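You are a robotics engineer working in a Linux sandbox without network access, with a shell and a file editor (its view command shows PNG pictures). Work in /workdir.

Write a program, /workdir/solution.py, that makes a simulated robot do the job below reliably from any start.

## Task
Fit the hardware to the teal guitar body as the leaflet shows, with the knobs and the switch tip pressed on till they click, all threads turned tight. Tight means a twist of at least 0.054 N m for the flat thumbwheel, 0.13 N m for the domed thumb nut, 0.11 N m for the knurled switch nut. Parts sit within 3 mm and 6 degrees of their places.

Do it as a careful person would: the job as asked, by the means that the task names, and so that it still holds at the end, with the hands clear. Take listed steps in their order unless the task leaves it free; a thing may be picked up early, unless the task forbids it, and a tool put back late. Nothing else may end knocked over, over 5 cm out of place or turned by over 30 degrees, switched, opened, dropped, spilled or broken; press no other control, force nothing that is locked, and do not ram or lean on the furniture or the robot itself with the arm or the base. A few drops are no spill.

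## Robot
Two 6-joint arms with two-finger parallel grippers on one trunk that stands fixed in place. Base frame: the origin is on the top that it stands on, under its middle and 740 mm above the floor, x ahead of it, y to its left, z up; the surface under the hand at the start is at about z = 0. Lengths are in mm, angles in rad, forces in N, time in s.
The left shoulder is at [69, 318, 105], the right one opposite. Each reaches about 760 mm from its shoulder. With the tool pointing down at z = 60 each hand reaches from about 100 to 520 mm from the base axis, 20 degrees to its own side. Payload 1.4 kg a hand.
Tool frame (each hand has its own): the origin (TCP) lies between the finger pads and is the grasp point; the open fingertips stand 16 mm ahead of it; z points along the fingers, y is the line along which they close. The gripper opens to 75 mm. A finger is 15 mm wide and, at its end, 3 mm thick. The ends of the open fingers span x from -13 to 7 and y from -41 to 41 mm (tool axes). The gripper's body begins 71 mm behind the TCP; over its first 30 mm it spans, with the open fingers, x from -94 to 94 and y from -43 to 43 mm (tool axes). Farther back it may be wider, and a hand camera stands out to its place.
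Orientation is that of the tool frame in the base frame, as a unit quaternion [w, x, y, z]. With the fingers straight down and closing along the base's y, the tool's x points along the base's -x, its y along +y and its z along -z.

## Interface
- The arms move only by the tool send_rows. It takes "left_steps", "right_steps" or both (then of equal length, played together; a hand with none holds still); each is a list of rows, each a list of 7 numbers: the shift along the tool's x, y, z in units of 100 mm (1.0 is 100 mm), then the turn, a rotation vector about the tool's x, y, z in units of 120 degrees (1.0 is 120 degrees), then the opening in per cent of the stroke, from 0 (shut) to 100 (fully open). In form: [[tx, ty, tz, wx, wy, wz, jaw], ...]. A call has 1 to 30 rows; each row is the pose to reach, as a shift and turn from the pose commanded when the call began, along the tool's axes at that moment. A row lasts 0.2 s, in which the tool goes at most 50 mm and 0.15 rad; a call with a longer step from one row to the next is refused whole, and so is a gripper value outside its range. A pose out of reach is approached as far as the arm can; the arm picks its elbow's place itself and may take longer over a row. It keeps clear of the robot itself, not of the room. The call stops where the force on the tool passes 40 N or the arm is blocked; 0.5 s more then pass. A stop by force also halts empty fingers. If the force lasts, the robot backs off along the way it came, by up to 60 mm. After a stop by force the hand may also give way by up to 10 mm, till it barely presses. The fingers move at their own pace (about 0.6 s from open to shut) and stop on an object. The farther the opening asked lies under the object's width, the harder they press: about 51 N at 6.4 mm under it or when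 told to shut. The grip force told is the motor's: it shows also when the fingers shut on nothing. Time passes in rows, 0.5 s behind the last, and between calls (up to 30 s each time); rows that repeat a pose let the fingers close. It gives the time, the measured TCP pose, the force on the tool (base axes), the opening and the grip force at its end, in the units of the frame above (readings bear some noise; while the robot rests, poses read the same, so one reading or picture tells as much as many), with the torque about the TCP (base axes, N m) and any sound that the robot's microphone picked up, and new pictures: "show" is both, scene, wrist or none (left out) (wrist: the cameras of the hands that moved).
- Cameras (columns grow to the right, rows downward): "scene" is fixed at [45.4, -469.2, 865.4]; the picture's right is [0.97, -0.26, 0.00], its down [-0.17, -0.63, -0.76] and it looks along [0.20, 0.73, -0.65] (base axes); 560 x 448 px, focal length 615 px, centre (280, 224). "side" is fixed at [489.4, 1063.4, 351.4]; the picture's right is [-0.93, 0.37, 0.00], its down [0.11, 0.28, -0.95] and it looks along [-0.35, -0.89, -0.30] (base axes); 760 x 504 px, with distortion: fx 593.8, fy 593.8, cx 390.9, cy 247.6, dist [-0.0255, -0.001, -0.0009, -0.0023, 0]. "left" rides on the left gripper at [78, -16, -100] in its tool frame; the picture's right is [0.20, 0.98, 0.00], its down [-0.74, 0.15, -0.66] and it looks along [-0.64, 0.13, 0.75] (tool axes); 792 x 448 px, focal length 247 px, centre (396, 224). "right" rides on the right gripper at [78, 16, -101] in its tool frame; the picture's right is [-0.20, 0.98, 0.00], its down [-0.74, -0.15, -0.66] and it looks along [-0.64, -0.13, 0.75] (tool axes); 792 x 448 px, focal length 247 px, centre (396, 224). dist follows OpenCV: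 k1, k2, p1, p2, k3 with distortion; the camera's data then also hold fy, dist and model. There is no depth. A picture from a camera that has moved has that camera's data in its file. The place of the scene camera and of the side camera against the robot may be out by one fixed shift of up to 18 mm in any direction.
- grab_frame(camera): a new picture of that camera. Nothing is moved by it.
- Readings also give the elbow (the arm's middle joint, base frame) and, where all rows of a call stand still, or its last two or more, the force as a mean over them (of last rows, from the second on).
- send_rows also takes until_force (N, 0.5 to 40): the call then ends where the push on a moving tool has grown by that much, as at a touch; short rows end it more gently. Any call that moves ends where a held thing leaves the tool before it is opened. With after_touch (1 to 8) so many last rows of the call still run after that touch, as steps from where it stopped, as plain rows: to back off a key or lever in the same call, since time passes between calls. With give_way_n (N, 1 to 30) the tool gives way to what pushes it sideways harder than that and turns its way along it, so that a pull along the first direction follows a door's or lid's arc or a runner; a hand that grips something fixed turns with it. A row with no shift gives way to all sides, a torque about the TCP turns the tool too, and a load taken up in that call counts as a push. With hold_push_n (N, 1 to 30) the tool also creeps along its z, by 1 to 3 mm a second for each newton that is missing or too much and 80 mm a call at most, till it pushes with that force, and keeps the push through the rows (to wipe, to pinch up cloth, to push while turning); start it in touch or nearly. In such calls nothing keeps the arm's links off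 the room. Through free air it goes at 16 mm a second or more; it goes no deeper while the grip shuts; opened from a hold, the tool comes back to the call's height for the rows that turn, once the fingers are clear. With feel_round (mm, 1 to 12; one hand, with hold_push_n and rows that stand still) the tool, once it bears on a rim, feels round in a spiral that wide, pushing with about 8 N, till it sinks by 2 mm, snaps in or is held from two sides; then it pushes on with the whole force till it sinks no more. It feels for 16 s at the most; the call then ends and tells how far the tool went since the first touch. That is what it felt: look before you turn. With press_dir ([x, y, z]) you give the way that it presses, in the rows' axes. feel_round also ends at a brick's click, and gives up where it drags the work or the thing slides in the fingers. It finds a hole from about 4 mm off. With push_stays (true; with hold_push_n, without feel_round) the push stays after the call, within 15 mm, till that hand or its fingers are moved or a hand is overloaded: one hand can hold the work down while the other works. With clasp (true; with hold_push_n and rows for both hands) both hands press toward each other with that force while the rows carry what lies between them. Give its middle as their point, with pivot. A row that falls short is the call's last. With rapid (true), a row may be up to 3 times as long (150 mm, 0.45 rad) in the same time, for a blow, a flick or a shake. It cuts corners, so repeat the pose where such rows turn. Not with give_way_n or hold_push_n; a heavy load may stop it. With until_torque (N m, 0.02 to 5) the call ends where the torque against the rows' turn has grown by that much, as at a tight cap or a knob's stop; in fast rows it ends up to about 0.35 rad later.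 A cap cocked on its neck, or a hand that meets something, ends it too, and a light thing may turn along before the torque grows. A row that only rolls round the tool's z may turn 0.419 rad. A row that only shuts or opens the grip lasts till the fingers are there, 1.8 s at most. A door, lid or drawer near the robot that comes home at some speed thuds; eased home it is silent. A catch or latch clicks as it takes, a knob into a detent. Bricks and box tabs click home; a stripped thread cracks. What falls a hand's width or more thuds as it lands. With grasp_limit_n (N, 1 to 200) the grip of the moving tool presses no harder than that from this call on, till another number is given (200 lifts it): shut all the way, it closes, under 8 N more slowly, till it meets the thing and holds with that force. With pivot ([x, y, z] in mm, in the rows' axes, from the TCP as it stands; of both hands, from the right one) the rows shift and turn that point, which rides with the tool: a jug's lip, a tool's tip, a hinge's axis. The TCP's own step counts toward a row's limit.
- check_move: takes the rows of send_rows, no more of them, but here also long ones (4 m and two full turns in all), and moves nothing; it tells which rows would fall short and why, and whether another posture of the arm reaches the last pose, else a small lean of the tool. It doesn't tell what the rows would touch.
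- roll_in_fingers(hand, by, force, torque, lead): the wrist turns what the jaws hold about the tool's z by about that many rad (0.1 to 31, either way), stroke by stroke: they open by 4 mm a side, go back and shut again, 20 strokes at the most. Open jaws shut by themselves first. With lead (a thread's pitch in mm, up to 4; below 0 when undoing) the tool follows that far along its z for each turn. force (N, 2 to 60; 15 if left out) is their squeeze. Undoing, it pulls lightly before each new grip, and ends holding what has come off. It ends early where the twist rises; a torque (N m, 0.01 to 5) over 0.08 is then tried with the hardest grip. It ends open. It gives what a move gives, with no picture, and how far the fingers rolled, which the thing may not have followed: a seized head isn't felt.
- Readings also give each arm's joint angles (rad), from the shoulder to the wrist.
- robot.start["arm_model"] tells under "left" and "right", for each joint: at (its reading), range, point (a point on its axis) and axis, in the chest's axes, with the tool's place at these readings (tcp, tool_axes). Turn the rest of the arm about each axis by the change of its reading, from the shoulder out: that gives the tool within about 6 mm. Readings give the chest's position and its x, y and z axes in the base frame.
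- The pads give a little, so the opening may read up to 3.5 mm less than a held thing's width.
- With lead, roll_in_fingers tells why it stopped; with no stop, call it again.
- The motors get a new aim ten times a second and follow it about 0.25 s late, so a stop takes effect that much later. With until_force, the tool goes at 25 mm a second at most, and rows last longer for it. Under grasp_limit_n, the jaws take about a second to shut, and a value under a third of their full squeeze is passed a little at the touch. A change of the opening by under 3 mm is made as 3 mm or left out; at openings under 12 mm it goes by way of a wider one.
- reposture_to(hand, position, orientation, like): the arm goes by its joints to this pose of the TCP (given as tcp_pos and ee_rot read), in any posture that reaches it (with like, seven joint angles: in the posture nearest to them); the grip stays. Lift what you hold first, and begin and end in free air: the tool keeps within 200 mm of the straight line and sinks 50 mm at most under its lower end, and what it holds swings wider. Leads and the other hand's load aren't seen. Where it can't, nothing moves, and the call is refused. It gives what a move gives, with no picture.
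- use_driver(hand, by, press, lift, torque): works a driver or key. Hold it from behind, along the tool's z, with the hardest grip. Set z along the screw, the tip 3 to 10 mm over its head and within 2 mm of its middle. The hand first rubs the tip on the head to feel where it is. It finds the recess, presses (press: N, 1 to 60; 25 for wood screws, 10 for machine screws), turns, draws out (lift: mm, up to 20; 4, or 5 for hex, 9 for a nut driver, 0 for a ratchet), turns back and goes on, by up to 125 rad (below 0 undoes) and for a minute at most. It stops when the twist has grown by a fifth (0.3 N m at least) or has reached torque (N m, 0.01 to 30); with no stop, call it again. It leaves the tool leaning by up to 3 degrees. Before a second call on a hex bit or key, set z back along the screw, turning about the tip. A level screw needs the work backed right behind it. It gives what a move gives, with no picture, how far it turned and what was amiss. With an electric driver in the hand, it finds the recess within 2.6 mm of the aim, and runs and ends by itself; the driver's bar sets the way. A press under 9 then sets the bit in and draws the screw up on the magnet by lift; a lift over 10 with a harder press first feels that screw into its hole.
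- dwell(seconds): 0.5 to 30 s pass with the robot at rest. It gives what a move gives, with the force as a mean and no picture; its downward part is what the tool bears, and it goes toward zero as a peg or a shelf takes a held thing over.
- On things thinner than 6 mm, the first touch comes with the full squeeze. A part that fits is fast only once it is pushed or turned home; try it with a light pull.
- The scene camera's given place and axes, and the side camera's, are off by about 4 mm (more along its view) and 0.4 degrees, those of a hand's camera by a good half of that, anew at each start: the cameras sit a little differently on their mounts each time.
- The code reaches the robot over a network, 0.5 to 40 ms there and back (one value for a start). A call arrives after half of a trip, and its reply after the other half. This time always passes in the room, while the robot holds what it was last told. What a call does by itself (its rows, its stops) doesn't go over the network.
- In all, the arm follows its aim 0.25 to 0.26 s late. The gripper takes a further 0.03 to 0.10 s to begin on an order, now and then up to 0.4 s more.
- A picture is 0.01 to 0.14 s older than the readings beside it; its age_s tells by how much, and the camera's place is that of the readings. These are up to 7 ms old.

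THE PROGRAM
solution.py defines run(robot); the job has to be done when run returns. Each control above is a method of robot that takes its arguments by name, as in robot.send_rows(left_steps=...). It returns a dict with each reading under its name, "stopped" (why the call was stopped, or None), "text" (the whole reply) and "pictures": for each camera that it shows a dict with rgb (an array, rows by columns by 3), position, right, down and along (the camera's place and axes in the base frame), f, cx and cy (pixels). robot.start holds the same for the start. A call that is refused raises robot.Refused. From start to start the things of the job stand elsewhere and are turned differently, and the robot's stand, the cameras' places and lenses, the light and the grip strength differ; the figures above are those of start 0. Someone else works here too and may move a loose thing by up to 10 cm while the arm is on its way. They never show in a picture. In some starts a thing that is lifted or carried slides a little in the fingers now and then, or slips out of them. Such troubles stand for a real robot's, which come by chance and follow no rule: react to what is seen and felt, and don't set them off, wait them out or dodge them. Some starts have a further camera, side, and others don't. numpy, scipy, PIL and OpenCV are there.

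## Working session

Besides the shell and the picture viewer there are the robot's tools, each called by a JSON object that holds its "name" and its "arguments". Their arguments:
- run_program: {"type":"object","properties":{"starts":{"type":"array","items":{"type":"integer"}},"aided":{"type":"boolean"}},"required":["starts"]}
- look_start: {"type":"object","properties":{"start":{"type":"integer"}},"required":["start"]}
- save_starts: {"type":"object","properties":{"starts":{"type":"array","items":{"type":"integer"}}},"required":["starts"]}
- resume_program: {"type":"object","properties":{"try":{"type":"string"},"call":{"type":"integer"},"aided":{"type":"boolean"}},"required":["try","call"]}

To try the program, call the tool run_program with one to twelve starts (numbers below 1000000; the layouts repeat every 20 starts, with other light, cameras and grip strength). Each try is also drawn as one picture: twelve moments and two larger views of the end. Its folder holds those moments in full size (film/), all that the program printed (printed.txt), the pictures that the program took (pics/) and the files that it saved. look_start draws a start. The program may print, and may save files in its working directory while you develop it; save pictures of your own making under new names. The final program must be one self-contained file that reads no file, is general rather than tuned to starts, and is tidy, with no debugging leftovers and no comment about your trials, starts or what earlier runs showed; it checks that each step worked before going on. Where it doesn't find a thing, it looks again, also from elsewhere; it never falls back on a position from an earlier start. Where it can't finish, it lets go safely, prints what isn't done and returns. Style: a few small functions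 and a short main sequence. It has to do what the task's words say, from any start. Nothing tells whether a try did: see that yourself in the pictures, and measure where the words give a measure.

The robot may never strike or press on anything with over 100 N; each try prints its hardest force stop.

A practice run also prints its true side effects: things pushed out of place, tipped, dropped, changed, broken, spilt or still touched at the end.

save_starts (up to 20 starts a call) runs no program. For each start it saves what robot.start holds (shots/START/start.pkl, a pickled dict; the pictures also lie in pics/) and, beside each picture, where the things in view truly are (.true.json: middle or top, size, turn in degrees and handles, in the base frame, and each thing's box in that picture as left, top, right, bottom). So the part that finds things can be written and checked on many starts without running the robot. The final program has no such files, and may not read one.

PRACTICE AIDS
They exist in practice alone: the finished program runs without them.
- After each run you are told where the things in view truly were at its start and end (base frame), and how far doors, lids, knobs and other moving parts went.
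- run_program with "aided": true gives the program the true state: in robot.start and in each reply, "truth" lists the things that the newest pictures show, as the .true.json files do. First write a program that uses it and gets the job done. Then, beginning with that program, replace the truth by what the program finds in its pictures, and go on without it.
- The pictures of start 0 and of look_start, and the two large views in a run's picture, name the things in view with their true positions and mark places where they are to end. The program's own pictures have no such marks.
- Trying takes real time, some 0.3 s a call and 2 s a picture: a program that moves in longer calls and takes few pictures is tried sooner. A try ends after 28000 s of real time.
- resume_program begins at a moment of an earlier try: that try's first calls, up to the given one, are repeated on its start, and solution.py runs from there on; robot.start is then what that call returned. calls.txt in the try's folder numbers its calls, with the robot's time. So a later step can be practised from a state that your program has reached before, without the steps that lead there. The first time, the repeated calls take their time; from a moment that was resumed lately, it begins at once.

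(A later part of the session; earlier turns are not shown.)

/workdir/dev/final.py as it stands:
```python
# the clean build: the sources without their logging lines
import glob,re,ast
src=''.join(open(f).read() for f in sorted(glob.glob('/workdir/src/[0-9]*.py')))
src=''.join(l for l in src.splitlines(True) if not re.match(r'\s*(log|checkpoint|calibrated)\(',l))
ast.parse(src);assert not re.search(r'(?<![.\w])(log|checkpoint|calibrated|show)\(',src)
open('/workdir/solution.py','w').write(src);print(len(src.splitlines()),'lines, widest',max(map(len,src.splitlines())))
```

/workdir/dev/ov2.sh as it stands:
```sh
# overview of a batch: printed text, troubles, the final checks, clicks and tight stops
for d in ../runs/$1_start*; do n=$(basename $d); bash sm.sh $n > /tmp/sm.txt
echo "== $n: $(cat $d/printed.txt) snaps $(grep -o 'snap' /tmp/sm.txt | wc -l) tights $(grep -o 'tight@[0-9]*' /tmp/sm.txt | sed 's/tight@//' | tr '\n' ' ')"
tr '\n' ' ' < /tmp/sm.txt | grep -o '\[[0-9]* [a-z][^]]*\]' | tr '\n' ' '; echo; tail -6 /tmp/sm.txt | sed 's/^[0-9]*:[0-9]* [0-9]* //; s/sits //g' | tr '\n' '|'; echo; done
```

{"name": "run_program", "arguments": {"starts": [500,520,513,533,553,494,487,495,499,496,491,485]}}

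```text
start 500: the program ran to its end; ended at 1373 s after 1138 calls; force stops 0; side effects: none; picture: runs/065_start500/film.png
truly, at the start (base frame, mm): open black pickup middle [230.0, 325.0, 13.0], turned -34.0 degrees; cream pickup ring middle [375.0, 330.0, 4.0], turned 0.0 degrees; covered gold pickup middle [306.0, 317.0, 13.0], turned -7.0 degrees; cream pickup ring middle [455.0, 327.0, 4.0], turned 12.0 degrees; saddle bridge middle [495.0, 496.0, 7.0], turned -2.0 degrees; tailpiece middle [549.0, 496.0, 7.0], turned 5.0 degrees; jack plate middle [441.0, 422.0, 9.0], turned -64.0 degrees; cream switch washer middle [271.0, 415.0, 2.0], turned -67.0 degrees; flat thumbwheel middle [151.0, 505.0, 3.0], turned -61.0 degrees; domed thumb nut middle [251.0, 536.0, 7.0], turned -86.0 degrees; flat thumbwheel middle [210.0, 513.0, 3.0], turned -62.0 degrees; domed thumb nut middle [176.0, 430.0, 7.0], turned -87.0 degrees; black knob middle [294.0, 551.0, 8.0], turned -86.0 degrees; black knob middle [359.0, 473.0, 8.0], turned -71.0 degrees; orange knob middle [288.0, 484.0, 8.0], turned -87.0 degrees; orange knob middle [140.0, 306.0, 8.0], turned -126.0 degrees
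truly, at the end (base frame, mm): open black pickup middle [345.0, -11.0, 42.0], turned -90.0 degrees; cream pickup ring middle [346.0, 65.0, 47.0], turned -90.0 degrees; covered gold pickup middle [345.0, 66.0, 42.0], turned -90.0 degrees; cream pickup ring middle [345.0, -10.0, 47.0], turned 90.0 degrees; saddle bridge middle [345.0, 111.0, 58.0], turned 90.0 degrees; tailpiece middle [345.0, 154.0, 50.0], turned -90.0 degrees; jack plate middle [268.0, 34.0, 40.0], turned -90.0 degrees; cream switch washer middle [417.0, -24.0, 45.0], turned -9.0 degrees; flat thumbwheel middle [308.0, 111.0, 48.0], turned -63.0 degrees; domed thumb nut middle [305.0, 153.0, 63.0], turned 174.0 degrees; flat thumbwheel middle [382.0, 111.0, 48.0], turned -25.0 degrees; domed thumb nut middle [387.0, 153.0, 63.0], turned -149.0 degrees; black knob middle [264.0, 187.0, 52.0], turned -92.0 degrees; black knob middle [230.0, 149.0, 52.0], turned -141.0 degrees; orange knob middle [266.0, 123.0, 52.0], turned -60.0 degrees; orange knob middle [235.0, 91.0, 52.0], turned -16.0 degrees

start 520: the program ran to its end; ended at 1352 s after 1137 calls; force stops 0; side effects: none; picture: runs/065_start520/film.png
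truly, at the start (base frame, mm): open black pickup middle [230.0, 325.0, 13.0], turned -34.0 degrees; cream pickup ring middle [375.0, 330.0, 4.0], turned 0.0 degrees; covered gold pickup middle [306.0, 317.0, 13.0], turned -7.0 degrees; cream pickup ring middle [455.0, 327.0, 4.0], turned 12.0 degrees; saddle bridge middle [495.0, 496.0, 7.0], turned -2.0 degrees; tailpiece middle [549.0, 496.0, 7.0], turned 5.0 degrees; jack plate middle [441.0, 422.0, 9.0], turned -64.0 degrees; cream switch washer middle [271.0, 415.0, 2.0], turned -67.0 degrees; flat thumbwheel middle [151.0, 505.0, 3.0], turned -61.0 degrees; domed thumb nut middle [251.0, 536.0, 7.0], turned -86.0 degrees; flat thumbwheel middle [210.0, 513.0, 3.0], turned -62.0 degrees; domed thumb nut middle [176.0, 430.0, 7.0], turned -87.0 degrees; black knob middle [294.0, 551.0, 8.0], turned -86.0 degrees; black knob middle [359.0, 473.0, 8.0], turned -71.0 degrees; orange knob middle [288.0, 484.0, 8.0], turned -87.0 degrees; orange knob middle [140.0, 306.0, 8.0], turned -126.0 degrees
truly, at the end (base frame, mm): open black pickup middle [345.0, -12.0, 42.0], turned -90.0 degrees; cream pickup ring middle [344.0, 65.0, 47.0], turned -90.0 degrees; covered gold pickup middle [345.0, 65.0, 42.0], turned -90.0 degrees; cream pickup ring middle [345.0, -11.0, 47.0], turned 90.0 degrees; saddle bridge middle [345.0, 112.0, 58.0], turned -89.0 degrees; tailpiece middle [345.0, 153.0, 50.0], turned 91.0 degrees; jack plate middle [267.0, 34.0, 40.0], turned -90.0 degrees; cream switch washer middle [417.0, -24.0, 45.0], turned -32.0 degrees; flat thumbwheel middle [308.0, 111.0, 48.0], turned -60.0 degrees; domed thumb nut middle [386.0, 153.0, 63.0], turned 175.0 degrees; flat thumbwheel middle [382.0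, 111.0, 48.0], turned -17.0 degrees; domed thumb nut middle [304.0, 153.0, 63.0], turned -150.0 degrees; black knob middle [263.0, 187.0, 52.0], turned -135.0 degrees; black knob middle [229.0, 149.0, 52.0], turned -117.0 degrees; orange knob middle [265.0, 123.0, 52.0], turned -61.0 degrees; orange knob middle [235.0, 91.0, 52.0], turned -119.0 degrees

start 513: the program ran to its end; ended at 1731 s after 2723 calls; force stops 0; side effects: none; picture: runs/065_start513/film.png
truly, at the start (base frame, mm): open black pickup middle [148.0, 227.0, 13.0], turned 12.0 degrees; cream pickup ring middle [377.0, 322.0, 4.0], turned -11.0 degrees; covered gold pickup middle [261.0, 321.0, 13.0], turned 0.0 degrees; cream pickup ring middle [474.0, 318.0, 4.0], turned -1.0 degrees; saddle bridge middle [476.0, 449.0, 7.0], turned -19.0 degrees; tailpiece middle [591.0, 473.0, 7.0], turned 10.0 degrees; jack plate middle [369.0, 520.0, 9.0], turned -85.0 degrees; cream switch washer middle [301.0, 425.0, 2.0], turned -92.0 degrees; flat thumbwheel middle [147.0, 397.0, 3.0], turned -101.0 degrees; domed thumb nut middle [261.0, 511.0, 7.0], turned -60.0 degrees; flat thumbwheel middle [178.0, 471.0, 3.0], turned -75.0 degrees; domed thumb nut middle [313.0, 367.0, 7.0], turned -75.0 degrees; black knob middle [423.0, 522.0, 8.0], turned -119.0 degrees; black knob middle [310.0, 503.0, 8.0], turned -104.0 degrees; orange knob middle [171.0, 319.0, 8.0], turned -87.0 degrees; orange knob middle [240.0, 419.0, 8.0], turned -100.0 degrees
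truly, at the end (base frame, mm): open black pickup middle [344.0, -10.0, 42.0], turned -90.0 degrees; cream pickup ring middle [344.0, 66.0, 47.0], turned -90.0 degrees; covered gold pickup middle [344.0, 65.0, 42.0], turned -90.0 degrees; cream pickup ring middle [344.0, -10.0, 47.0], turned -90.0 degrees; saddle bridge middle [344.0, 112.0, 58.0], turned -90.0 degrees; tailpiece middle [343.0, 154.0, 50.0], turned 90.0 degrees; jack plate middle [266.0, 33.0, 40.0], turned 89.0 degrees; cream switch washer middle [417.0, -24.0, 45.0], turned 28.0 degrees; flat thumbwheel middle [381.0, 111.0, 48.0], turned 46.0 degrees; domed thumb nut middle [303.0, 153.0, 63.0], turned -127.0 degrees; flat thumbwheel middle [307.0, 111.0, 48.0], turned 111.0 degrees; domed thumb nut middle [385.0, 153.0, 63.0], turned -93.0 degrees; black knob middle [262.0, 187.0, 52.0], turned 58.0 degrees; black knob middle [228.0, 149.0, 52.0], turned 116.0 degrees; orange knob middle [234.0, 91.0, 52.0], turned 82.0 degrees; orange knob middle [264.0, 123.0, 52.0], turned 88.0 degrees

start 533: the program ran to its end; ended at 2022 s after 4513 calls; force stops 0; side effects: none; picture: runs/065_start533/film.png
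truly, at the start (base frame, mm): open black pickup middle [148.0, 227.0, 13.0], turned 12.0 degrees; cream pickup ring middle [377.0, 322.0, 4.0], turned -11.0 degrees; covered gold pickup middle [261.0, 321.0, 13.0], turned 0.0 degrees; cream pickup ring middle [474.0, 318.0, 4.0], turned -1.0 degrees; saddle bridge middle [476.0, 449.0, 7.0], turned -19.0 degrees; tailpiece middle [591.0, 473.0, 7.0], turned 10.0 degrees; jack plate middle [369.0, 520.0, 9.0], turned -85.0 degrees; cream switch washer middle [301.0, 425.0, 2.0], turned -92.0 degrees; flat thumbwheel middle [147.0, 397.0, 3.0], turned -101.0 degrees; domed thumb nut middle [261.0, 511.0, 7.0], turned -60.0 degrees; flat thumbwheel middle [178.0, 471.0, 3.0], turned -75.0 degrees; domed thumb nut middle [313.0, 367.0, 7.0], turned -75.0 degrees; black knob middle [423.0, 522.0, 8.0], turned -119.0 degrees; black knob middle [310.0, 503.0, 8.0], turned -104.0 degrees; orange knob middle [171.0, 319.0, 8.0], turned -87.0 degrees; orange knob middle [240.0, 419.0, 8.0], turned -100.0 degrees
truly, at the end (base frame, mm): open black pickup middle [344.0, -10.0, 42.0], turned -90.0 degrees; cream pickup ring middle [345.0, 66.0, 47.0], turned -89.0 degrees; covered gold pickup middle [344.0, 65.0, 42.0], turned -90.0 degrees; cream pickup ring middle [344.0, -9.0, 47.0], turned 90.0 degrees; saddle bridge middle [344.0, 112.0, 58.0], turned -89.0 degrees; tailpiece middle [344.0, 154.0, 50.0], turned 90.0 degrees; jack plate middle [267.0, 33.0, 40.0], turned 89.0 degrees; cream switch washer middle [416.0, -25.0, 45.0], turned 117.0 degrees; flat thumbwheel middle [382.0, 111.0, 48.0], turned -139.0 degrees; domed thumb nut middle [304.0, 153.0, 63.0], turned -132.0 degrees; flat thumbwheel middle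 [308.0, 111.0, 48.0], turned 101.0 degrees; domed thumb nut middle [386.0, 153.0, 63.0], turned -120.0 degrees; black knob middle [229.0, 149.0, 52.0], turned 162.0 degrees; black knob middle [263.0, 187.0, 52.0], turned 117.0 degrees; orange knob middle [265.0, 123.0, 52.0], turned 93.0 degrees; orange knob middle [235.0, 91.0, 52.0], turned 88.0 degrees

start 553: the program ran to its end; ended at 2018 s after 4722 calls; force stops 0; side effects: none; picture: runs/065_start553/film.png
truly, at the start (base frame, mm): open black pickup middle [148.0, 227.0, 13.0], turned 12.0 degrees; cream pickup ring middle [377.0, 322.0, 4.0], turned -11.0 degrees; covered gold pickup middle [261.0, 321.0, 13.0], turned 0.0 degrees; cream pickup ring middle [474.0, 318.0, 4.0], turned -1.0 degrees; saddle bridge middle [476.0, 449.0, 7.0], turned -19.0 degrees; tailpiece middle [591.0, 473.0, 7.0], turned 10.0 degrees; jack plate middle [369.0, 520.0, 9.0], turned -85.0 degrees; cream switch washer middle [301.0, 425.0, 2.0], turned -92.0 degrees; flat thumbwheel middle [147.0, 397.0, 3.0], turned -101.0 degrees; domed thumb nut middle [261.0, 511.0, 7.0], turned -60.0 degrees; flat thumbwheel middle [178.0, 471.0, 3.0], turned -75.0 degrees; domed thumb nut middle [313.0, 367.0, 7.0], turned -75.0 degrees; black knob middle [423.0, 522.0, 8.0], turned -119.0 degrees; black knob middle [310.0, 503.0, 8.0], turned -104.0 degrees; orange knob middle [171.0, 319.0, 8.0], turned -87.0 degrees; orange knob middle [240.0, 419.0, 8.0], turned -100.0 degrees
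truly, at the end (base frame, mm): open black pickup middle [345.0, -10.0, 42.0], turned 90.0 degrees; cream pickup ring middle [344.0, 65.0, 47.0], turned -90.0 degrees; covered gold pickup middle [344.0, 66.0, 42.0], turned -90.0 degrees; cream pickup ring middle [345.0, -10.0, 47.0], turned -90.0 degrees; saddle bridge middle [344.0, 112.0, 58.0], turned -90.0 degrees; tailpiece middle [344.0, 154.0, 50.0], turned 90.0 degrees; jack plate middle [267.0, 33.0, 40.0], turned 89.0 degrees; cream switch washer middle [416.0, -24.0, 45.0], turned 96.0 degrees; flat thumbwheel middle [308.0, 111.0, 48.0], turned 63.0 degrees; domed thumb nut middle [304.0, 153.0, 63.0], turned -118.0 degrees; flat thumbwheel middle [382.0, 111.0, 48.0], turned -3.0 degrees; domed thumb nut middle [386.0, 153.0, 63.0], turned 176.0 degrees; black knob middle [229.0, 149.0, 52.0], turned 165.0 degrees; black knob middle [263.0, 187.0, 52.0], turned -101.0 degrees; orange knob middle [265.0, 123.0, 52.0], turned 81.0 degrees; orange knob middle [235.0, 91.0, 52.0], turned 89.0 degrees

start 494: the program ran to its end; ended at 1707 s after 1336 calls; force stops 0; side effects: none; picture: runs/065_start494/film.png
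truly, at the start (base frame, mm): open black pickup middle [125.0, 68.0, 13.0], turned -8.0 degrees; cream pickup ring middle [377.0, 118.0, 4.0], turned 5.0 degrees; covered gold pickup middle [230.0, 135.0, 13.0], turned -18.0 degrees; cream pickup ring middle [451.0, 132.0, 4.0], turned 2.0 degrees; saddle bridge middle [499.0, 271.0, 7.0], turned 5.0 degrees; tailpiece middle [598.0, 269.0, 7.0], turned -5.0 degrees; jack plate middle [431.0, 321.0, 9.0], turned -65.0 degrees; cream switch washer middle [293.0, 205.0, 2.0], turned -87.0 degrees; flat thumbwheel middle [262.0, 267.0, 3.0], turned -88.0 degrees; domed thumb nut middle [358.0, 323.0, 7.0], turned -91.0 degrees; flat thumbwheel middle [214.0, 316.0, 3.0], turned -59.0 degrees; domed thumb nut middle [311.0, 143.0, 7.0], turned -121.0 degrees; black knob middle [264.0, 312.0, 8.0], turned -80.0 degrees; black knob middle [339.0, 270.0, 8.0], turned -53.0 degrees; orange knob middle [115.0, 153.0, 8.0], turned -57.0 degrees; orange knob middle [169.0, 227.0, 8.0], turned -77.0 degrees
truly, at the end (base frame, mm): open black pickup middle [345.0, -211.0, 42.0], turned -90.0 degrees; cream pickup ring middle [345.0, -135.0, 47.0], turned 90.0 degrees; covered gold pickup middle [345.0, -134.0, 42.0], turned 90.0 degrees; cream pickup ring middle [346.0, -211.0, 47.0], turned 90.0 degrees; saddle bridge middle [345.0, -88.0, 58.0], turned -91.0 degrees; tailpiece middle [346.0, -46.0, 50.0], turned 90.0 degrees; jack plate middle [268.0, -167.0, 40.0], turned 89.0 degrees; cream switch washer middle [417.0, -224.0, 45.0], turned -56.0 degrees; flat thumbwheel middle [308.0, -89.0, 48.0], turned 26.0 degrees; domed thumb nut middle [304.0, -47.0, 63.0], turned -108.0 degrees; flat thumbwheel middle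 [382.0, -89.0, 48.0], turned 164.0 degrees; domed thumb nut middle [386.0, -47.0, 63.0], turned 69.0 degrees; black knob middle [229.0, -51.0, 52.0], turned -62.0 degrees; black knob middle [263.0, -13.0, 52.0], turned 154.0 degrees; orange knob middle [235.0, -109.0, 52.0], turned 179.0 degrees; orange knob middle [265.0, -77.0, 52.0], turned 115.0 degrees

start 487: the program ran to its end; ended at 1729 s after 1356 calls; force stops 0; side effects: none; picture: runs/065_start487/film.png
truly, at the start (base frame, mm): open black pickup middle [119.0, 60.0, 13.0], turned -32.0 degrees; cream pickup ring middle [383.0, 137.0, 4.0], turned 7.0 degrees; covered gold pickup middle [255.0, 149.0, 13.0], turned -24.0 degrees; cream pickup ring middle [462.0, 114.0, 4.0], turned 2.0 degrees; saddle bridge middle [482.0, 302.0, 7.0], turned -30.0 degrees; tailpiece middle [569.0, 272.0, 7.0], turned 11.0 degrees; jack plate middle [390.0, 272.0, 9.0], turned -87.0 degrees; cream switch washer middle [328.0, 217.0, 2.0], turned -90.0 degrees; flat thumbwheel middle [253.0, 331.0, 3.0], turned -107.0 degrees; domed thumb nut middle [168.0, 255.0, 7.0], turned -61.0 degrees; flat thumbwheel middle [202.0, 299.0, 3.0], turned -114.0 degrees; domed thumb nut middle [325.0, 159.0, 7.0], turned -80.0 degrees; black knob middle [248.0, 282.0, 8.0], turned -88.0 degrees; black knob middle [313.0, 270.0, 8.0], turned -74.0 degrees; orange knob middle [84.0, 152.0, 8.0], turned -88.0 degrees; orange knob middle [218.0, 227.0, 8.0], turned -96.0 degrees
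truly, at the end (base frame, mm): open black pickup middle [345.0, -211.0, 42.0], turned -90.0 degrees; cream pickup ring middle [345.0, -136.0, 47.0], turned -90.0 degrees; covered gold pickup middle [345.0, -135.0, 42.0], turned 90.0 degrees; cream pickup ring middle [344.0, -212.0, 47.0], turned -90.0 degrees; saddle bridge middle [344.0, -89.0, 58.0], turned 90.0 degrees; tailpiece middle [345.0, -48.0, 50.0], turned -90.0 degrees; jack plate middle [267.0, -168.0, 40.0], turned 89.0 degrees; cream switch washer middle [416.0, -224.0, 45.0], turned -7.0 degrees; flat thumbwheel middle [382.0, -89.0, 48.0], turned 135.0 degrees; domed thumb nut middle [304.0, -47.0, 63.0], turned 65.0 degrees; flat thumbwheel middle [308.0, -89.0, 48.0], turned -105.0 degrees; domed thumb nut middle [386.0, -47.0, 63.0], turned 152.0 degrees; black knob middle [263.0, -13.0, 51.0], turned -41.0 degrees; black knob middle [229.0, -51.0, 52.0], turned 117.0 degrees; orange knob middle [265.0, -77.0, 52.0], turned 6.0 degrees; orange knob middle [235.0, -109.0, 52.0], turned -28.0 degrees

start 495: the program ran to its end; ended at 1325 s after 1592 calls; force stops 0; side effects: none; picture: runs/065_start495/film.png
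truly, at the start (base frame, mm): open black pickup middle [216.0, 445.0, 13.0], turned -5.0 degrees; cream pickup ring middle [380.0, 416.0, 4.0], turned -1.0 degrees; covered gold pickup middle [311.0, 434.0, 13.0], turned 8.0 degrees; cream pickup ring middle [459.0, 418.0, 4.0], turned -17.0 degrees; saddle bridge middle [422.0, 577.0, 7.0], turned 8.0 degrees; tailpiece middle [483.0, 598.0, 7.0], turned 28.0 degrees; jack plate middle [377.0, 621.0, 9.0], turned -90.0 degrees; cream switch washer middle [290.0, 536.0, 2.0], turned -86.0 degrees; flat thumbwheel middle [150.0, 646.0, 3.0], turned -87.0 degrees; domed thumb nut middle [274.0, 629.0, 7.0], turned -90.0 degrees; flat thumbwheel middle [272.0, 586.0, 3.0], turned -79.0 degrees; domed thumb nut middle [160.0, 566.0, 7.0], turned -104.0 degrees; black knob middle [376.0, 558.0, 8.0], turned -112.0 degrees; black knob middle [321.0, 591.0, 8.0], turned -115.0 degrees; orange knob middle [114.0, 424.0, 8.0], turned -118.0 degrees; orange knob middle [242.0, 527.0, 8.0], turned -108.0 degrees
truly, at the end (base frame, mm): open black pickup middle [345.0, 88.0, 42.0], turned -90.0 degrees; cream pickup ring middle [346.0, 88.0, 47.0], turned -90.0 degrees; covered gold pickup middle [345.0, 165.0, 42.0], turned -90.0 degrees; cream pickup ring middle [344.0, 165.0, 47.0], turned -90.0 degrees; saddle bridge middle [345.0, 212.0, 58.0], turned -90.0 degrees; tailpiece middle [345.0, 253.0, 50.0], turned -90.0 degrees; jack plate middle [267.0, 132.0, 40.0], turned 89.0 degrees; cream switch washer middle [418.0, 75.0, 45.0], turned -46.0 degrees; flat thumbwheel middle [382.0, 211.0, 48.0], turned -69.0 degrees; domed thumb nut middle [304.0, 253.0, 63.0], turned -111.0 degrees; flat thumbwheel middle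 [308.0, 211.0, 48.0], turned 112.0 degrees; domed thumb nut middle [386.0, 253.0, 63.0], turned -161.0 degrees; black knob middle [263.0, 287.0, 52.0], turned -173.0 degrees; black knob middle [229.0, 249.0, 52.0], turned 171.0 degrees; orange knob middle [265.0, 223.0, 52.0], turned 102.0 degrees; orange knob middle [235.0, 191.0, 52.0], turned 165.0 degrees

start 499: the program ran to its end; ended at 434 s after 364 calls; force stops 0; side effects: none; picture: runs/065_start499/film.png
truly, at the start (base frame, mm): open black pickup middle [174.0, 426.0, 13.0], turned -31.0 degrees; cream pickup ring middle [382.0, 417.0, 4.0], turned 13.0 degrees; covered gold pickup middle [289.0, 400.0, 13.0], turned -13.0 degrees; cream pickup ring middle [462.0, 393.0, 4.0], turned -1.0 degrees; saddle bridge middle [416.0, 561.0, 7.0], turned 2.0 degrees; tailpiece middle [503.0, 580.0, 7.0], turned -32.0 degrees; jack plate middle [375.0, 605.0, 9.0], turned -92.0 degrees; cream switch washer middle [308.0, 496.0, 2.0], turned -77.0 degrees; flat thumbwheel middle [118.0, 630.0, 3.0], turned -74.0 degrees; domed thumb nut middle [175.0, 586.0, 7.0], turned -99.0 degrees; flat thumbwheel middle [230.0, 619.0, 3.0], turned -61.0 degrees; domed thumb nut middle [136.0, 562.0, 7.0], turned -110.0 degrees; black knob middle [262.0, 562.0, 8.0], turned -88.0 degrees; black knob middle [313.0, 582.0, 8.0], turned -73.0 degrees; orange knob middle [189.0, 528.0, 8.0], turned -111.0 degrees; orange knob middle [238.0, 478.0, 8.0], turned -81.0 degrees
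truly, at the end (base frame, mm): open black pickup middle [344.0, 88.0, 42.0], turned -90.0 degrees; cream pickup ring middle [380.0, 417.0, 4.0], turned 12.0 degrees; covered gold pickup middle [344.0, 166.0, 42.0], turned -90.0 degrees; cream pickup ring middle [462.0, 393.0, 4.0], turned -1.0 degrees; saddle bridge middle [416.0, 561.0, 7.0], turned 2.0 degrees; tailpiece middle [503.0, 580.0, 7.0], turned -32.0 degrees; jack plate middle [266.0, 133.0, 40.0], turned 89.0 degrees; cream switch washer middle [382.0, 410.0, 2.0], turned -99.0 degrees; flat thumbwheel middle [118.0, 630.0, 3.0], turned -74.0 degrees; domed thumb nut middle [175.0, 586.0, 7.0], turned -99.0 degrees; flat thumbwheel middle [230.0, 619.0, 3.0], turned -61.0 degrees; domed thumb nut middle [136.0, 562.0, 7.0], turned -110.0 degrees; black knob middle [262.0, 562.0, 8.0], turned -88.0 degrees; black knob middle [313.0, 582.0, 8.0], turned -73.0 degrees; orange knob middle [189.0, 528.0, 8.0], turned -111.0 degrees; orange knob middle [238.0, 478.0, 8.0], turned -81.0 degrees
Stopped because the washer was not found. Not fitted: washer, thumbwheel, thumbwheel, ring, ring, switch nut, tailpiece, bridge, switch tip, domed nut, domed nut, orange knob, orange knob, black knob, black knob

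start 496: the program ran to its end; ended at 1353 s after 1107 calls; force stops 1, the hardest at 40 N; side effects: none; picture: runs/065_start496/film.png
truly, at the start (base frame, mm): open black pickup middle [218.0, 329.0, 13.0], turned -23.0 degrees; cream pickup ring middle [392.0, 322.0, 4.0], turned 1.0 degrees; covered gold pickup middle [303.0, 325.0, 13.0], turned -16.0 degrees; cream pickup ring middle [467.0, 317.0, 4.0], turned 16.0 degrees; saddle bridge middle [474.0, 466.0, 7.0], turned -12.0 degrees; tailpiece middle [527.0, 496.0, 7.0], turned 14.0 degrees; jack plate middle [426.0, 514.0, 9.0], turned -97.0 degrees; cream switch washer middle [336.0, 430.0, 2.0], turned -96.0 degrees; flat thumbwheel middle [157.0, 445.0, 3.0], turned -118.0 degrees; domed thumb nut middle [265.0, 543.0, 7.0], turned -84.0 degrees; flat thumbwheel middle [82.0, 440.0, 3.0], turned -118.0 degrees; domed thumb nut middle [397.0, 455.0, 7.0], turned -65.0 degrees; black knob middle [187.0, 503.0, 8.0], turned -119.0 degrees; black knob middle [264.0, 493.0, 8.0], turned -55.0 degrees; orange knob middle [225.0, 409.0, 8.0], turned -84.0 degrees; orange knob middle [273.0, 428.0, 8.0], turned -60.0 degrees
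truly, at the end (base frame, mm): open black pickup middle [344.0, -11.0, 42.0], turned -90.0 degrees; cream pickup ring middle [345.0, 65.0, 47.0], turned -90.0 degrees; covered gold pickup middle [345.0, 65.0, 42.0], turned -90.0 degrees; cream pickup ring middle [343.0, -11.0, 47.0], turned 90.0 degrees; saddle bridge middle [345.0, 111.0, 58.0], turned -90.0 degrees; tailpiece middle [345.0, 153.0, 50.0], turned -90.0 degrees; jack plate middle [267.0, 32.0, 40.0], turned 89.0 degrees; cream switch washer middle [417.0, -25.0, 45.0], turned 104.0 degrees; flat thumbwheel middle [308.0, 111.0, 48.0], turned -107.0 degrees; domed thumb nut middle [386.0, 153.0, 63.0], turned -147.0 degrees; flat thumbwheel middle [382.0, 111.0, 48.0], turned -145.0 degrees; domed thumb nut middle [304.0, 153.0, 63.0], turned -92.0 degrees; black knob middle [229.0, 149.0, 52.0], turned -175.0 degrees; black knob middle [263.0, 187.0, 52.0], turned -91.0 degrees; orange knob middle [235.0, 91.0, 52.0], turned -62.0 degrees; orange knob middle [265.0, 123.0, 52.0], turned -27.0 degrees

start 491: the program ran to its end; ended at 1455 s after 1249 calls; force stops 0; side effects: none; picture: runs/065_start491/film.png
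truly, at the start (base frame, mm): open black pickup middle [213.0, 333.0, 13.0], turned 26.0 degrees; cream pickup ring middle [377.0, 315.0, 4.0], turned -13.0 degrees; covered gold pickup middle [297.0, 314.0, 13.0], turned 6.0 degrees; cream pickup ring middle [466.0, 359.0, 4.0], turned 4.0 degrees; saddle bridge middle [479.0, 500.0, 7.0], turned -24.0 degrees; tailpiece middle [543.0, 452.0, 7.0], turned -6.0 degrees; jack plate middle [392.0, 505.0, 9.0], turned -75.0 degrees; cream switch washer middle [347.0, 434.0, 2.0], turned -85.0 degrees; flat thumbwheel middle [169.0, 519.0, 3.0], turned -117.0 degrees; domed thumb nut middle [272.0, 524.0, 7.0], turned -111.0 degrees; flat thumbwheel middle [231.0, 464.0, 3.0], turned -73.0 degrees; domed thumb nut middle [174.0, 439.0, 7.0], turned -95.0 degrees; black knob middle [272.0, 485.0, 8.0], turned -88.0 degrees; black knob middle [320.0, 504.0, 8.0], turned -113.0 degrees; orange knob middle [114.0, 403.0, 8.0], turned -106.0 degrees; orange knob middle [280.0, 434.0, 8.0], turned -102.0 degrees
truly, at the end (base frame, mm): open black pickup middle [345.0, -12.0, 42.0], turned 90.0 degrees; cream pickup ring middle [346.0, 64.0, 47.0], turned -90.0 degrees; covered gold pickup middle [345.0, 64.0, 42.0], turned 90.0 degrees; cream pickup ring middle [345.0, -12.0, 47.0], turned -90.0 degrees; saddle bridge middle [347.0, 111.0, 58.0], turned -90.0 degrees; tailpiece middle [347.0, 152.0, 50.0], turned 89.0 degrees; jack plate middle [268.0, 32.0, 40.0], turned 89.0 degrees; cream switch washer middle [417.0, -25.0, 45.0], turned -43.0 degrees; flat thumbwheel middle [383.0, 110.0, 48.0], turned -97.0 degrees; domed thumb nut middle [387.0, 152.0, 63.0], turned 173.0 degrees; flat thumbwheel middle [309.0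, 111.0, 48.0], turned -39.0 degrees; domed thumb nut middle [305.0, 153.0, 63.0], turned -156.0 degrees; black knob middle [264.0, 187.0, 52.0], turned -137.0 degrees; black knob middle [230.0, 149.0, 52.0], turned 158.0 degrees; orange knob middle [266.0, 123.0, 52.0], turned -70.0 degrees; orange knob middle [236.0, 91.0, 52.0], turned -112.0 degrees

start 485: the program ran to its end; ended at 1439 s after 1098 calls; force stops 0; side effects: none; picture: runs/065_start485/film.png
truly, at the start (base frame, mm): open black pickup middle [108.0, 154.0, 13.0], turned 34.0 degrees; cream pickup ring middle [333.0, 285.0, 4.0], turned -3.0 degrees; covered gold pickup middle [187.0, 289.0, 13.0], turned 29.0 degrees; cream pickup ring middle [406.0, 265.0, 4.0], turned 7.0 degrees; saddle bridge middle [438.0, 387.0, 7.0], turned -14.0 degrees; tailpiece middle [526.0, 447.0, 7.0], turned 8.0 degrees; jack plate middle [376.0, 452.0, 9.0], turned -89.0 degrees; cream switch washer middle [282.0, 370.0, 2.0], turned -106.0 degrees; flat thumbwheel middle [144.0, 460.0, 3.0], turned -117.0 degrees; domed thumb nut middle [153.0, 393.0, 7.0], turned -58.0 degrees; flat thumbwheel middle [226.0, 421.0, 3.0], turned -77.0 degrees; domed thumb nut middle [279.0, 303.0, 7.0], turned -102.0 degrees; black knob middle [236.0, 465.0, 8.0], turned -94.0 degrees; black knob middle [294.0, 462.0, 8.0], turned -126.0 degrees; orange knob middle [229.0, 369.0, 8.0], turned -93.0 degrees; orange knob middle [269.0, 241.0, 8.0], turned -95.0 degrees
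truly, at the end (base frame, mm): open black pickup middle [344.0, -61.0, 42.0], turned -90.0 degrees; cream pickup ring middle [344.0, -61.0, 47.0], turned 90.0 degrees; covered gold pickup middle [344.0, 14.0, 42.0], turned 90.0 degrees; cream pickup ring middle [345.0, 14.0, 47.0], turned 90.0 degrees; saddle bridge middle [345.0, 60.0, 58.0], turned -90.0 degrees; tailpiece middle [346.0, 103.0, 50.0], turned -90.0 degrees; jack plate middle [267.0, -18.0, 40.0], turned 89.0 degrees; cream switch washer middle [417.0, -74.0, 45.0], turned -130.0 degrees; flat thumbwheel middle [382.0, 61.0, 48.0], turned 43.0 degrees; domed thumb nut middle [386.0, 103.0, 63.0], turned -146.0 degrees; flat thumbwheel middle [308.0, 61.0, 48.0], turned 78.0 degrees; domed thumb nut middle [304.0, 103.0, 63.0], turned -122.0 degrees; black knob middle [229.0, 99.0, 52.0], turned -105.0 degrees; black knob middle [263.0, 137.0, 52.0], turned -159.0 degrees; orange knob middle [235.0, 41.0, 52.0], turned -80.0 degrees; orange knob middle [265.0, 73.0, 52.0], turned -28.0 degrees
```

```bash
cd /workdir/dev; python3 final.py; bash ov2.sh 065 2>&1; grep -c "leant on" ../runs/065_*/log.txt | tr '\n' ' '; grep "heard:.*pop" ../runs/065_*/log.txt | cut -c1-200
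```

```text
1663 lines, widest 122
== 065_start485:  snaps 5 tights 1091 1082 2064 2061 2070 

jack plate l0 0.94@-11.2 |gold pickup l0 0.93@-14.8 |black pickup r0 0.84@-14.4 |ring l0 0.96@0.1 |ring r0 0.96@-0.1 |bridge l0 0.81@12.1 0.87@6.6|
== 065_start487:  snaps 5 tights 1094 1087 2079 2067 2073 
[56 the jack plate is no longer where it was] 
jack plate r0 0.94@-11.2 |gold pickup r0 0.87@-10.9 |black pickup r0 0.88@-12.4 |ring r0 0.96@1.4 |ring r0 0.96@0.9 |bridge r0 0.83@10.5|
== 065_start491:  snaps 5 tights 1093 1087 2062 2059 2077 
[153 the jack plate does not go on] [241 the black pickup slid in the fingers] 
jack plate l0 0.95@-12.3 |gold pickup l0 0.85@-14.1 |black pickup l0 0.82@-15.2 |ring l0 0.95@0.9 |ring l0 0.96@0.1 |bridge l0 0.87@7.2|
== 065_start494:  snaps 5 tights 1084 1087 2054 2068 2114 
[96 the gold pickup slid in the fingers] [171 the washer is no longer where it was] [517 the left hand stopped in row 2 (left hand): the held thing l] 
jack plate r0 0.94@-12.3 |gold pickup r0 0.87@-11.4 |black pickup r0 0.81@-12.0 |ring r0 0.94@1.1 |ring r0 0.95@0.6 |bridge r0 0.86@8.4|
== 065_start495:  snaps 5 tights 1083 1085 2049 2052 2058 

jack plate l0 0.90@-10.8 |gold pickup l0 0.89@-13.2 |black pickup l0 0.82@-12.7 |ring l0 0.97@1.5 |ring l0 0.95@1.2 |bridge l0 0.84@9.5|
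== 065_start496:  snaps 5 tights 1084 1086 2060 2049 2059 
[398 the right hand stopped in row 1 (right hand): the force on t] [797 the black knob is no longer where it was] 
jack plate l0 0.95@-10.1 |gold pickup l0 0.95@-13.7 |black pickup l0 0.86@-15.3 |ring l0 0.96@0.3 |ring l0 0.96@-1.0 |bridge l0 0.88@8.6|
== 065_start499: Stopped because the washer was not found. Not fitted: washer, thumbwheel, thumbwheel, ring, ring, switch nut, tailpiece, bridge, switch tip, domed nut, domed nut, orange knob, orange knob, black knob, black knob snaps 0 tights 
[101 the left hand stopped in row 2 (left hand): the held thing l] [138 the left hand stopped in row 11 (left hand): the held thing ] 
|jack plate l0 . AT(0.3 0.1 -7.6) 0.97@-13.6 |gold pickup l0 . AT(-0.0 0.5 -7.1) 0.95@-13.0 |black pickup l0 . [101 the left hand stopped in row 2 (left hand): the held thing l] v57 dropped [(0, 188.0, 426.0, 3.0, 0.83), (0, 188.0, 426.0, 3.0, 0.82), (0, 189.0, 426.0, 2.0, 0.82 l0 . AT(-0.2 -0.7 -6.7) 0.86@-13.4 |washer l0 . thud  [138 the left hand stopped in row 11 (left hand): the held thing ] v73 dropped [] l0|
== 065_start500:  snaps 5 tights 1089 1087 2058 2058 2059 
[470 the switch tip slid in the fingers] 
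jack plate l0 0.94@-11.1 |gold pickup l0 0.87@-13.5 |black pickup l0 0.83@-15.2 |ring l0 0.96@0.4 |ring l0 0.96@-0.1 |bridge l0 0.83@9.0|
== 065_start513:  snaps 5 tights 1085 1084 2055 2062 2061 
[145 the washer is no longer where it was] [256 the robot is in the way of its left hand] [518 the robot is in the way of its left hand] 
jack plate l0 0.93@-11.4 |gold pickup l0 0.90@-13.0 |black pickup r0 0.83@-14.1 |ring l0 0.95@0.4 |ring r0 0.97@0.4 |bridge l0 0.87@7.5|
== 065_start520:  snaps 5 tights 1085 1090 2065 2067 2075 

jack plate l0 0.95@-11.7 |gold pickup l0 0.92@-14.2 |black pickup l0 0.84@-14.3 |ring l0 0.94@-0.6 |ring l0 0.96@0.1 |bridge l0 0.85@9.2|
== 065_start533:  snaps 5 tights 1085 1085 2069 2066 2065 
[48 the jack plate is no longer where it was] [307 the thumbwheel slid in the fingers] [320 the thumbwheel slid in the fingers] [577 the switch tip is out of reach] [605 the robot is in the way of its left hand] 
jack plate l0 0.90@-11.5 |gold pickup l0 0.92@-15.0 |black pickup r0 0.81@-13.7 |ring l0 0.93@0.1 |ring r0 0.95@0.2 |bridge l0 0.86@8.7|
== 065_start553:  snaps 5 tights 1086 1090 2056 2048 2146 
[254 the thumbwheel slid in the fingers] [267 the thumbwheel slid in the fingers] [280 the thumbwheel slid in the fingers] [539 the switch tip is out of reach] [562 the switch tip is out of reach] [572 the switch tip is no longer where it was] 
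jack plate l0 0.94@-10.9 |gold pickup l0 0.92@-15.1 |black pickup r0 0.80@-14.3 |ring l0 0.95@-0.5 |ring r0 0.97@0.2 |bridge l0 0.85@7.8|
../runs/065_start485/log.txt:0 ../runs/065_start487/log.txt:0 ../runs/065_start491/log.txt:0 ../runs/065_start494/log.txt:0 ../runs/065_start495/log.txt:0 ../runs/065_start496/log.txt:0 ../runs/065_start499/log.txt:0 ../runs/065_start500/log.txt:0 ../runs/065_start513/log.txt:0 ../runs/065_start520/log.txt:0 ../runs/065_start533/log.txt:0 ../runs/065_start553/log.txt:0 
```

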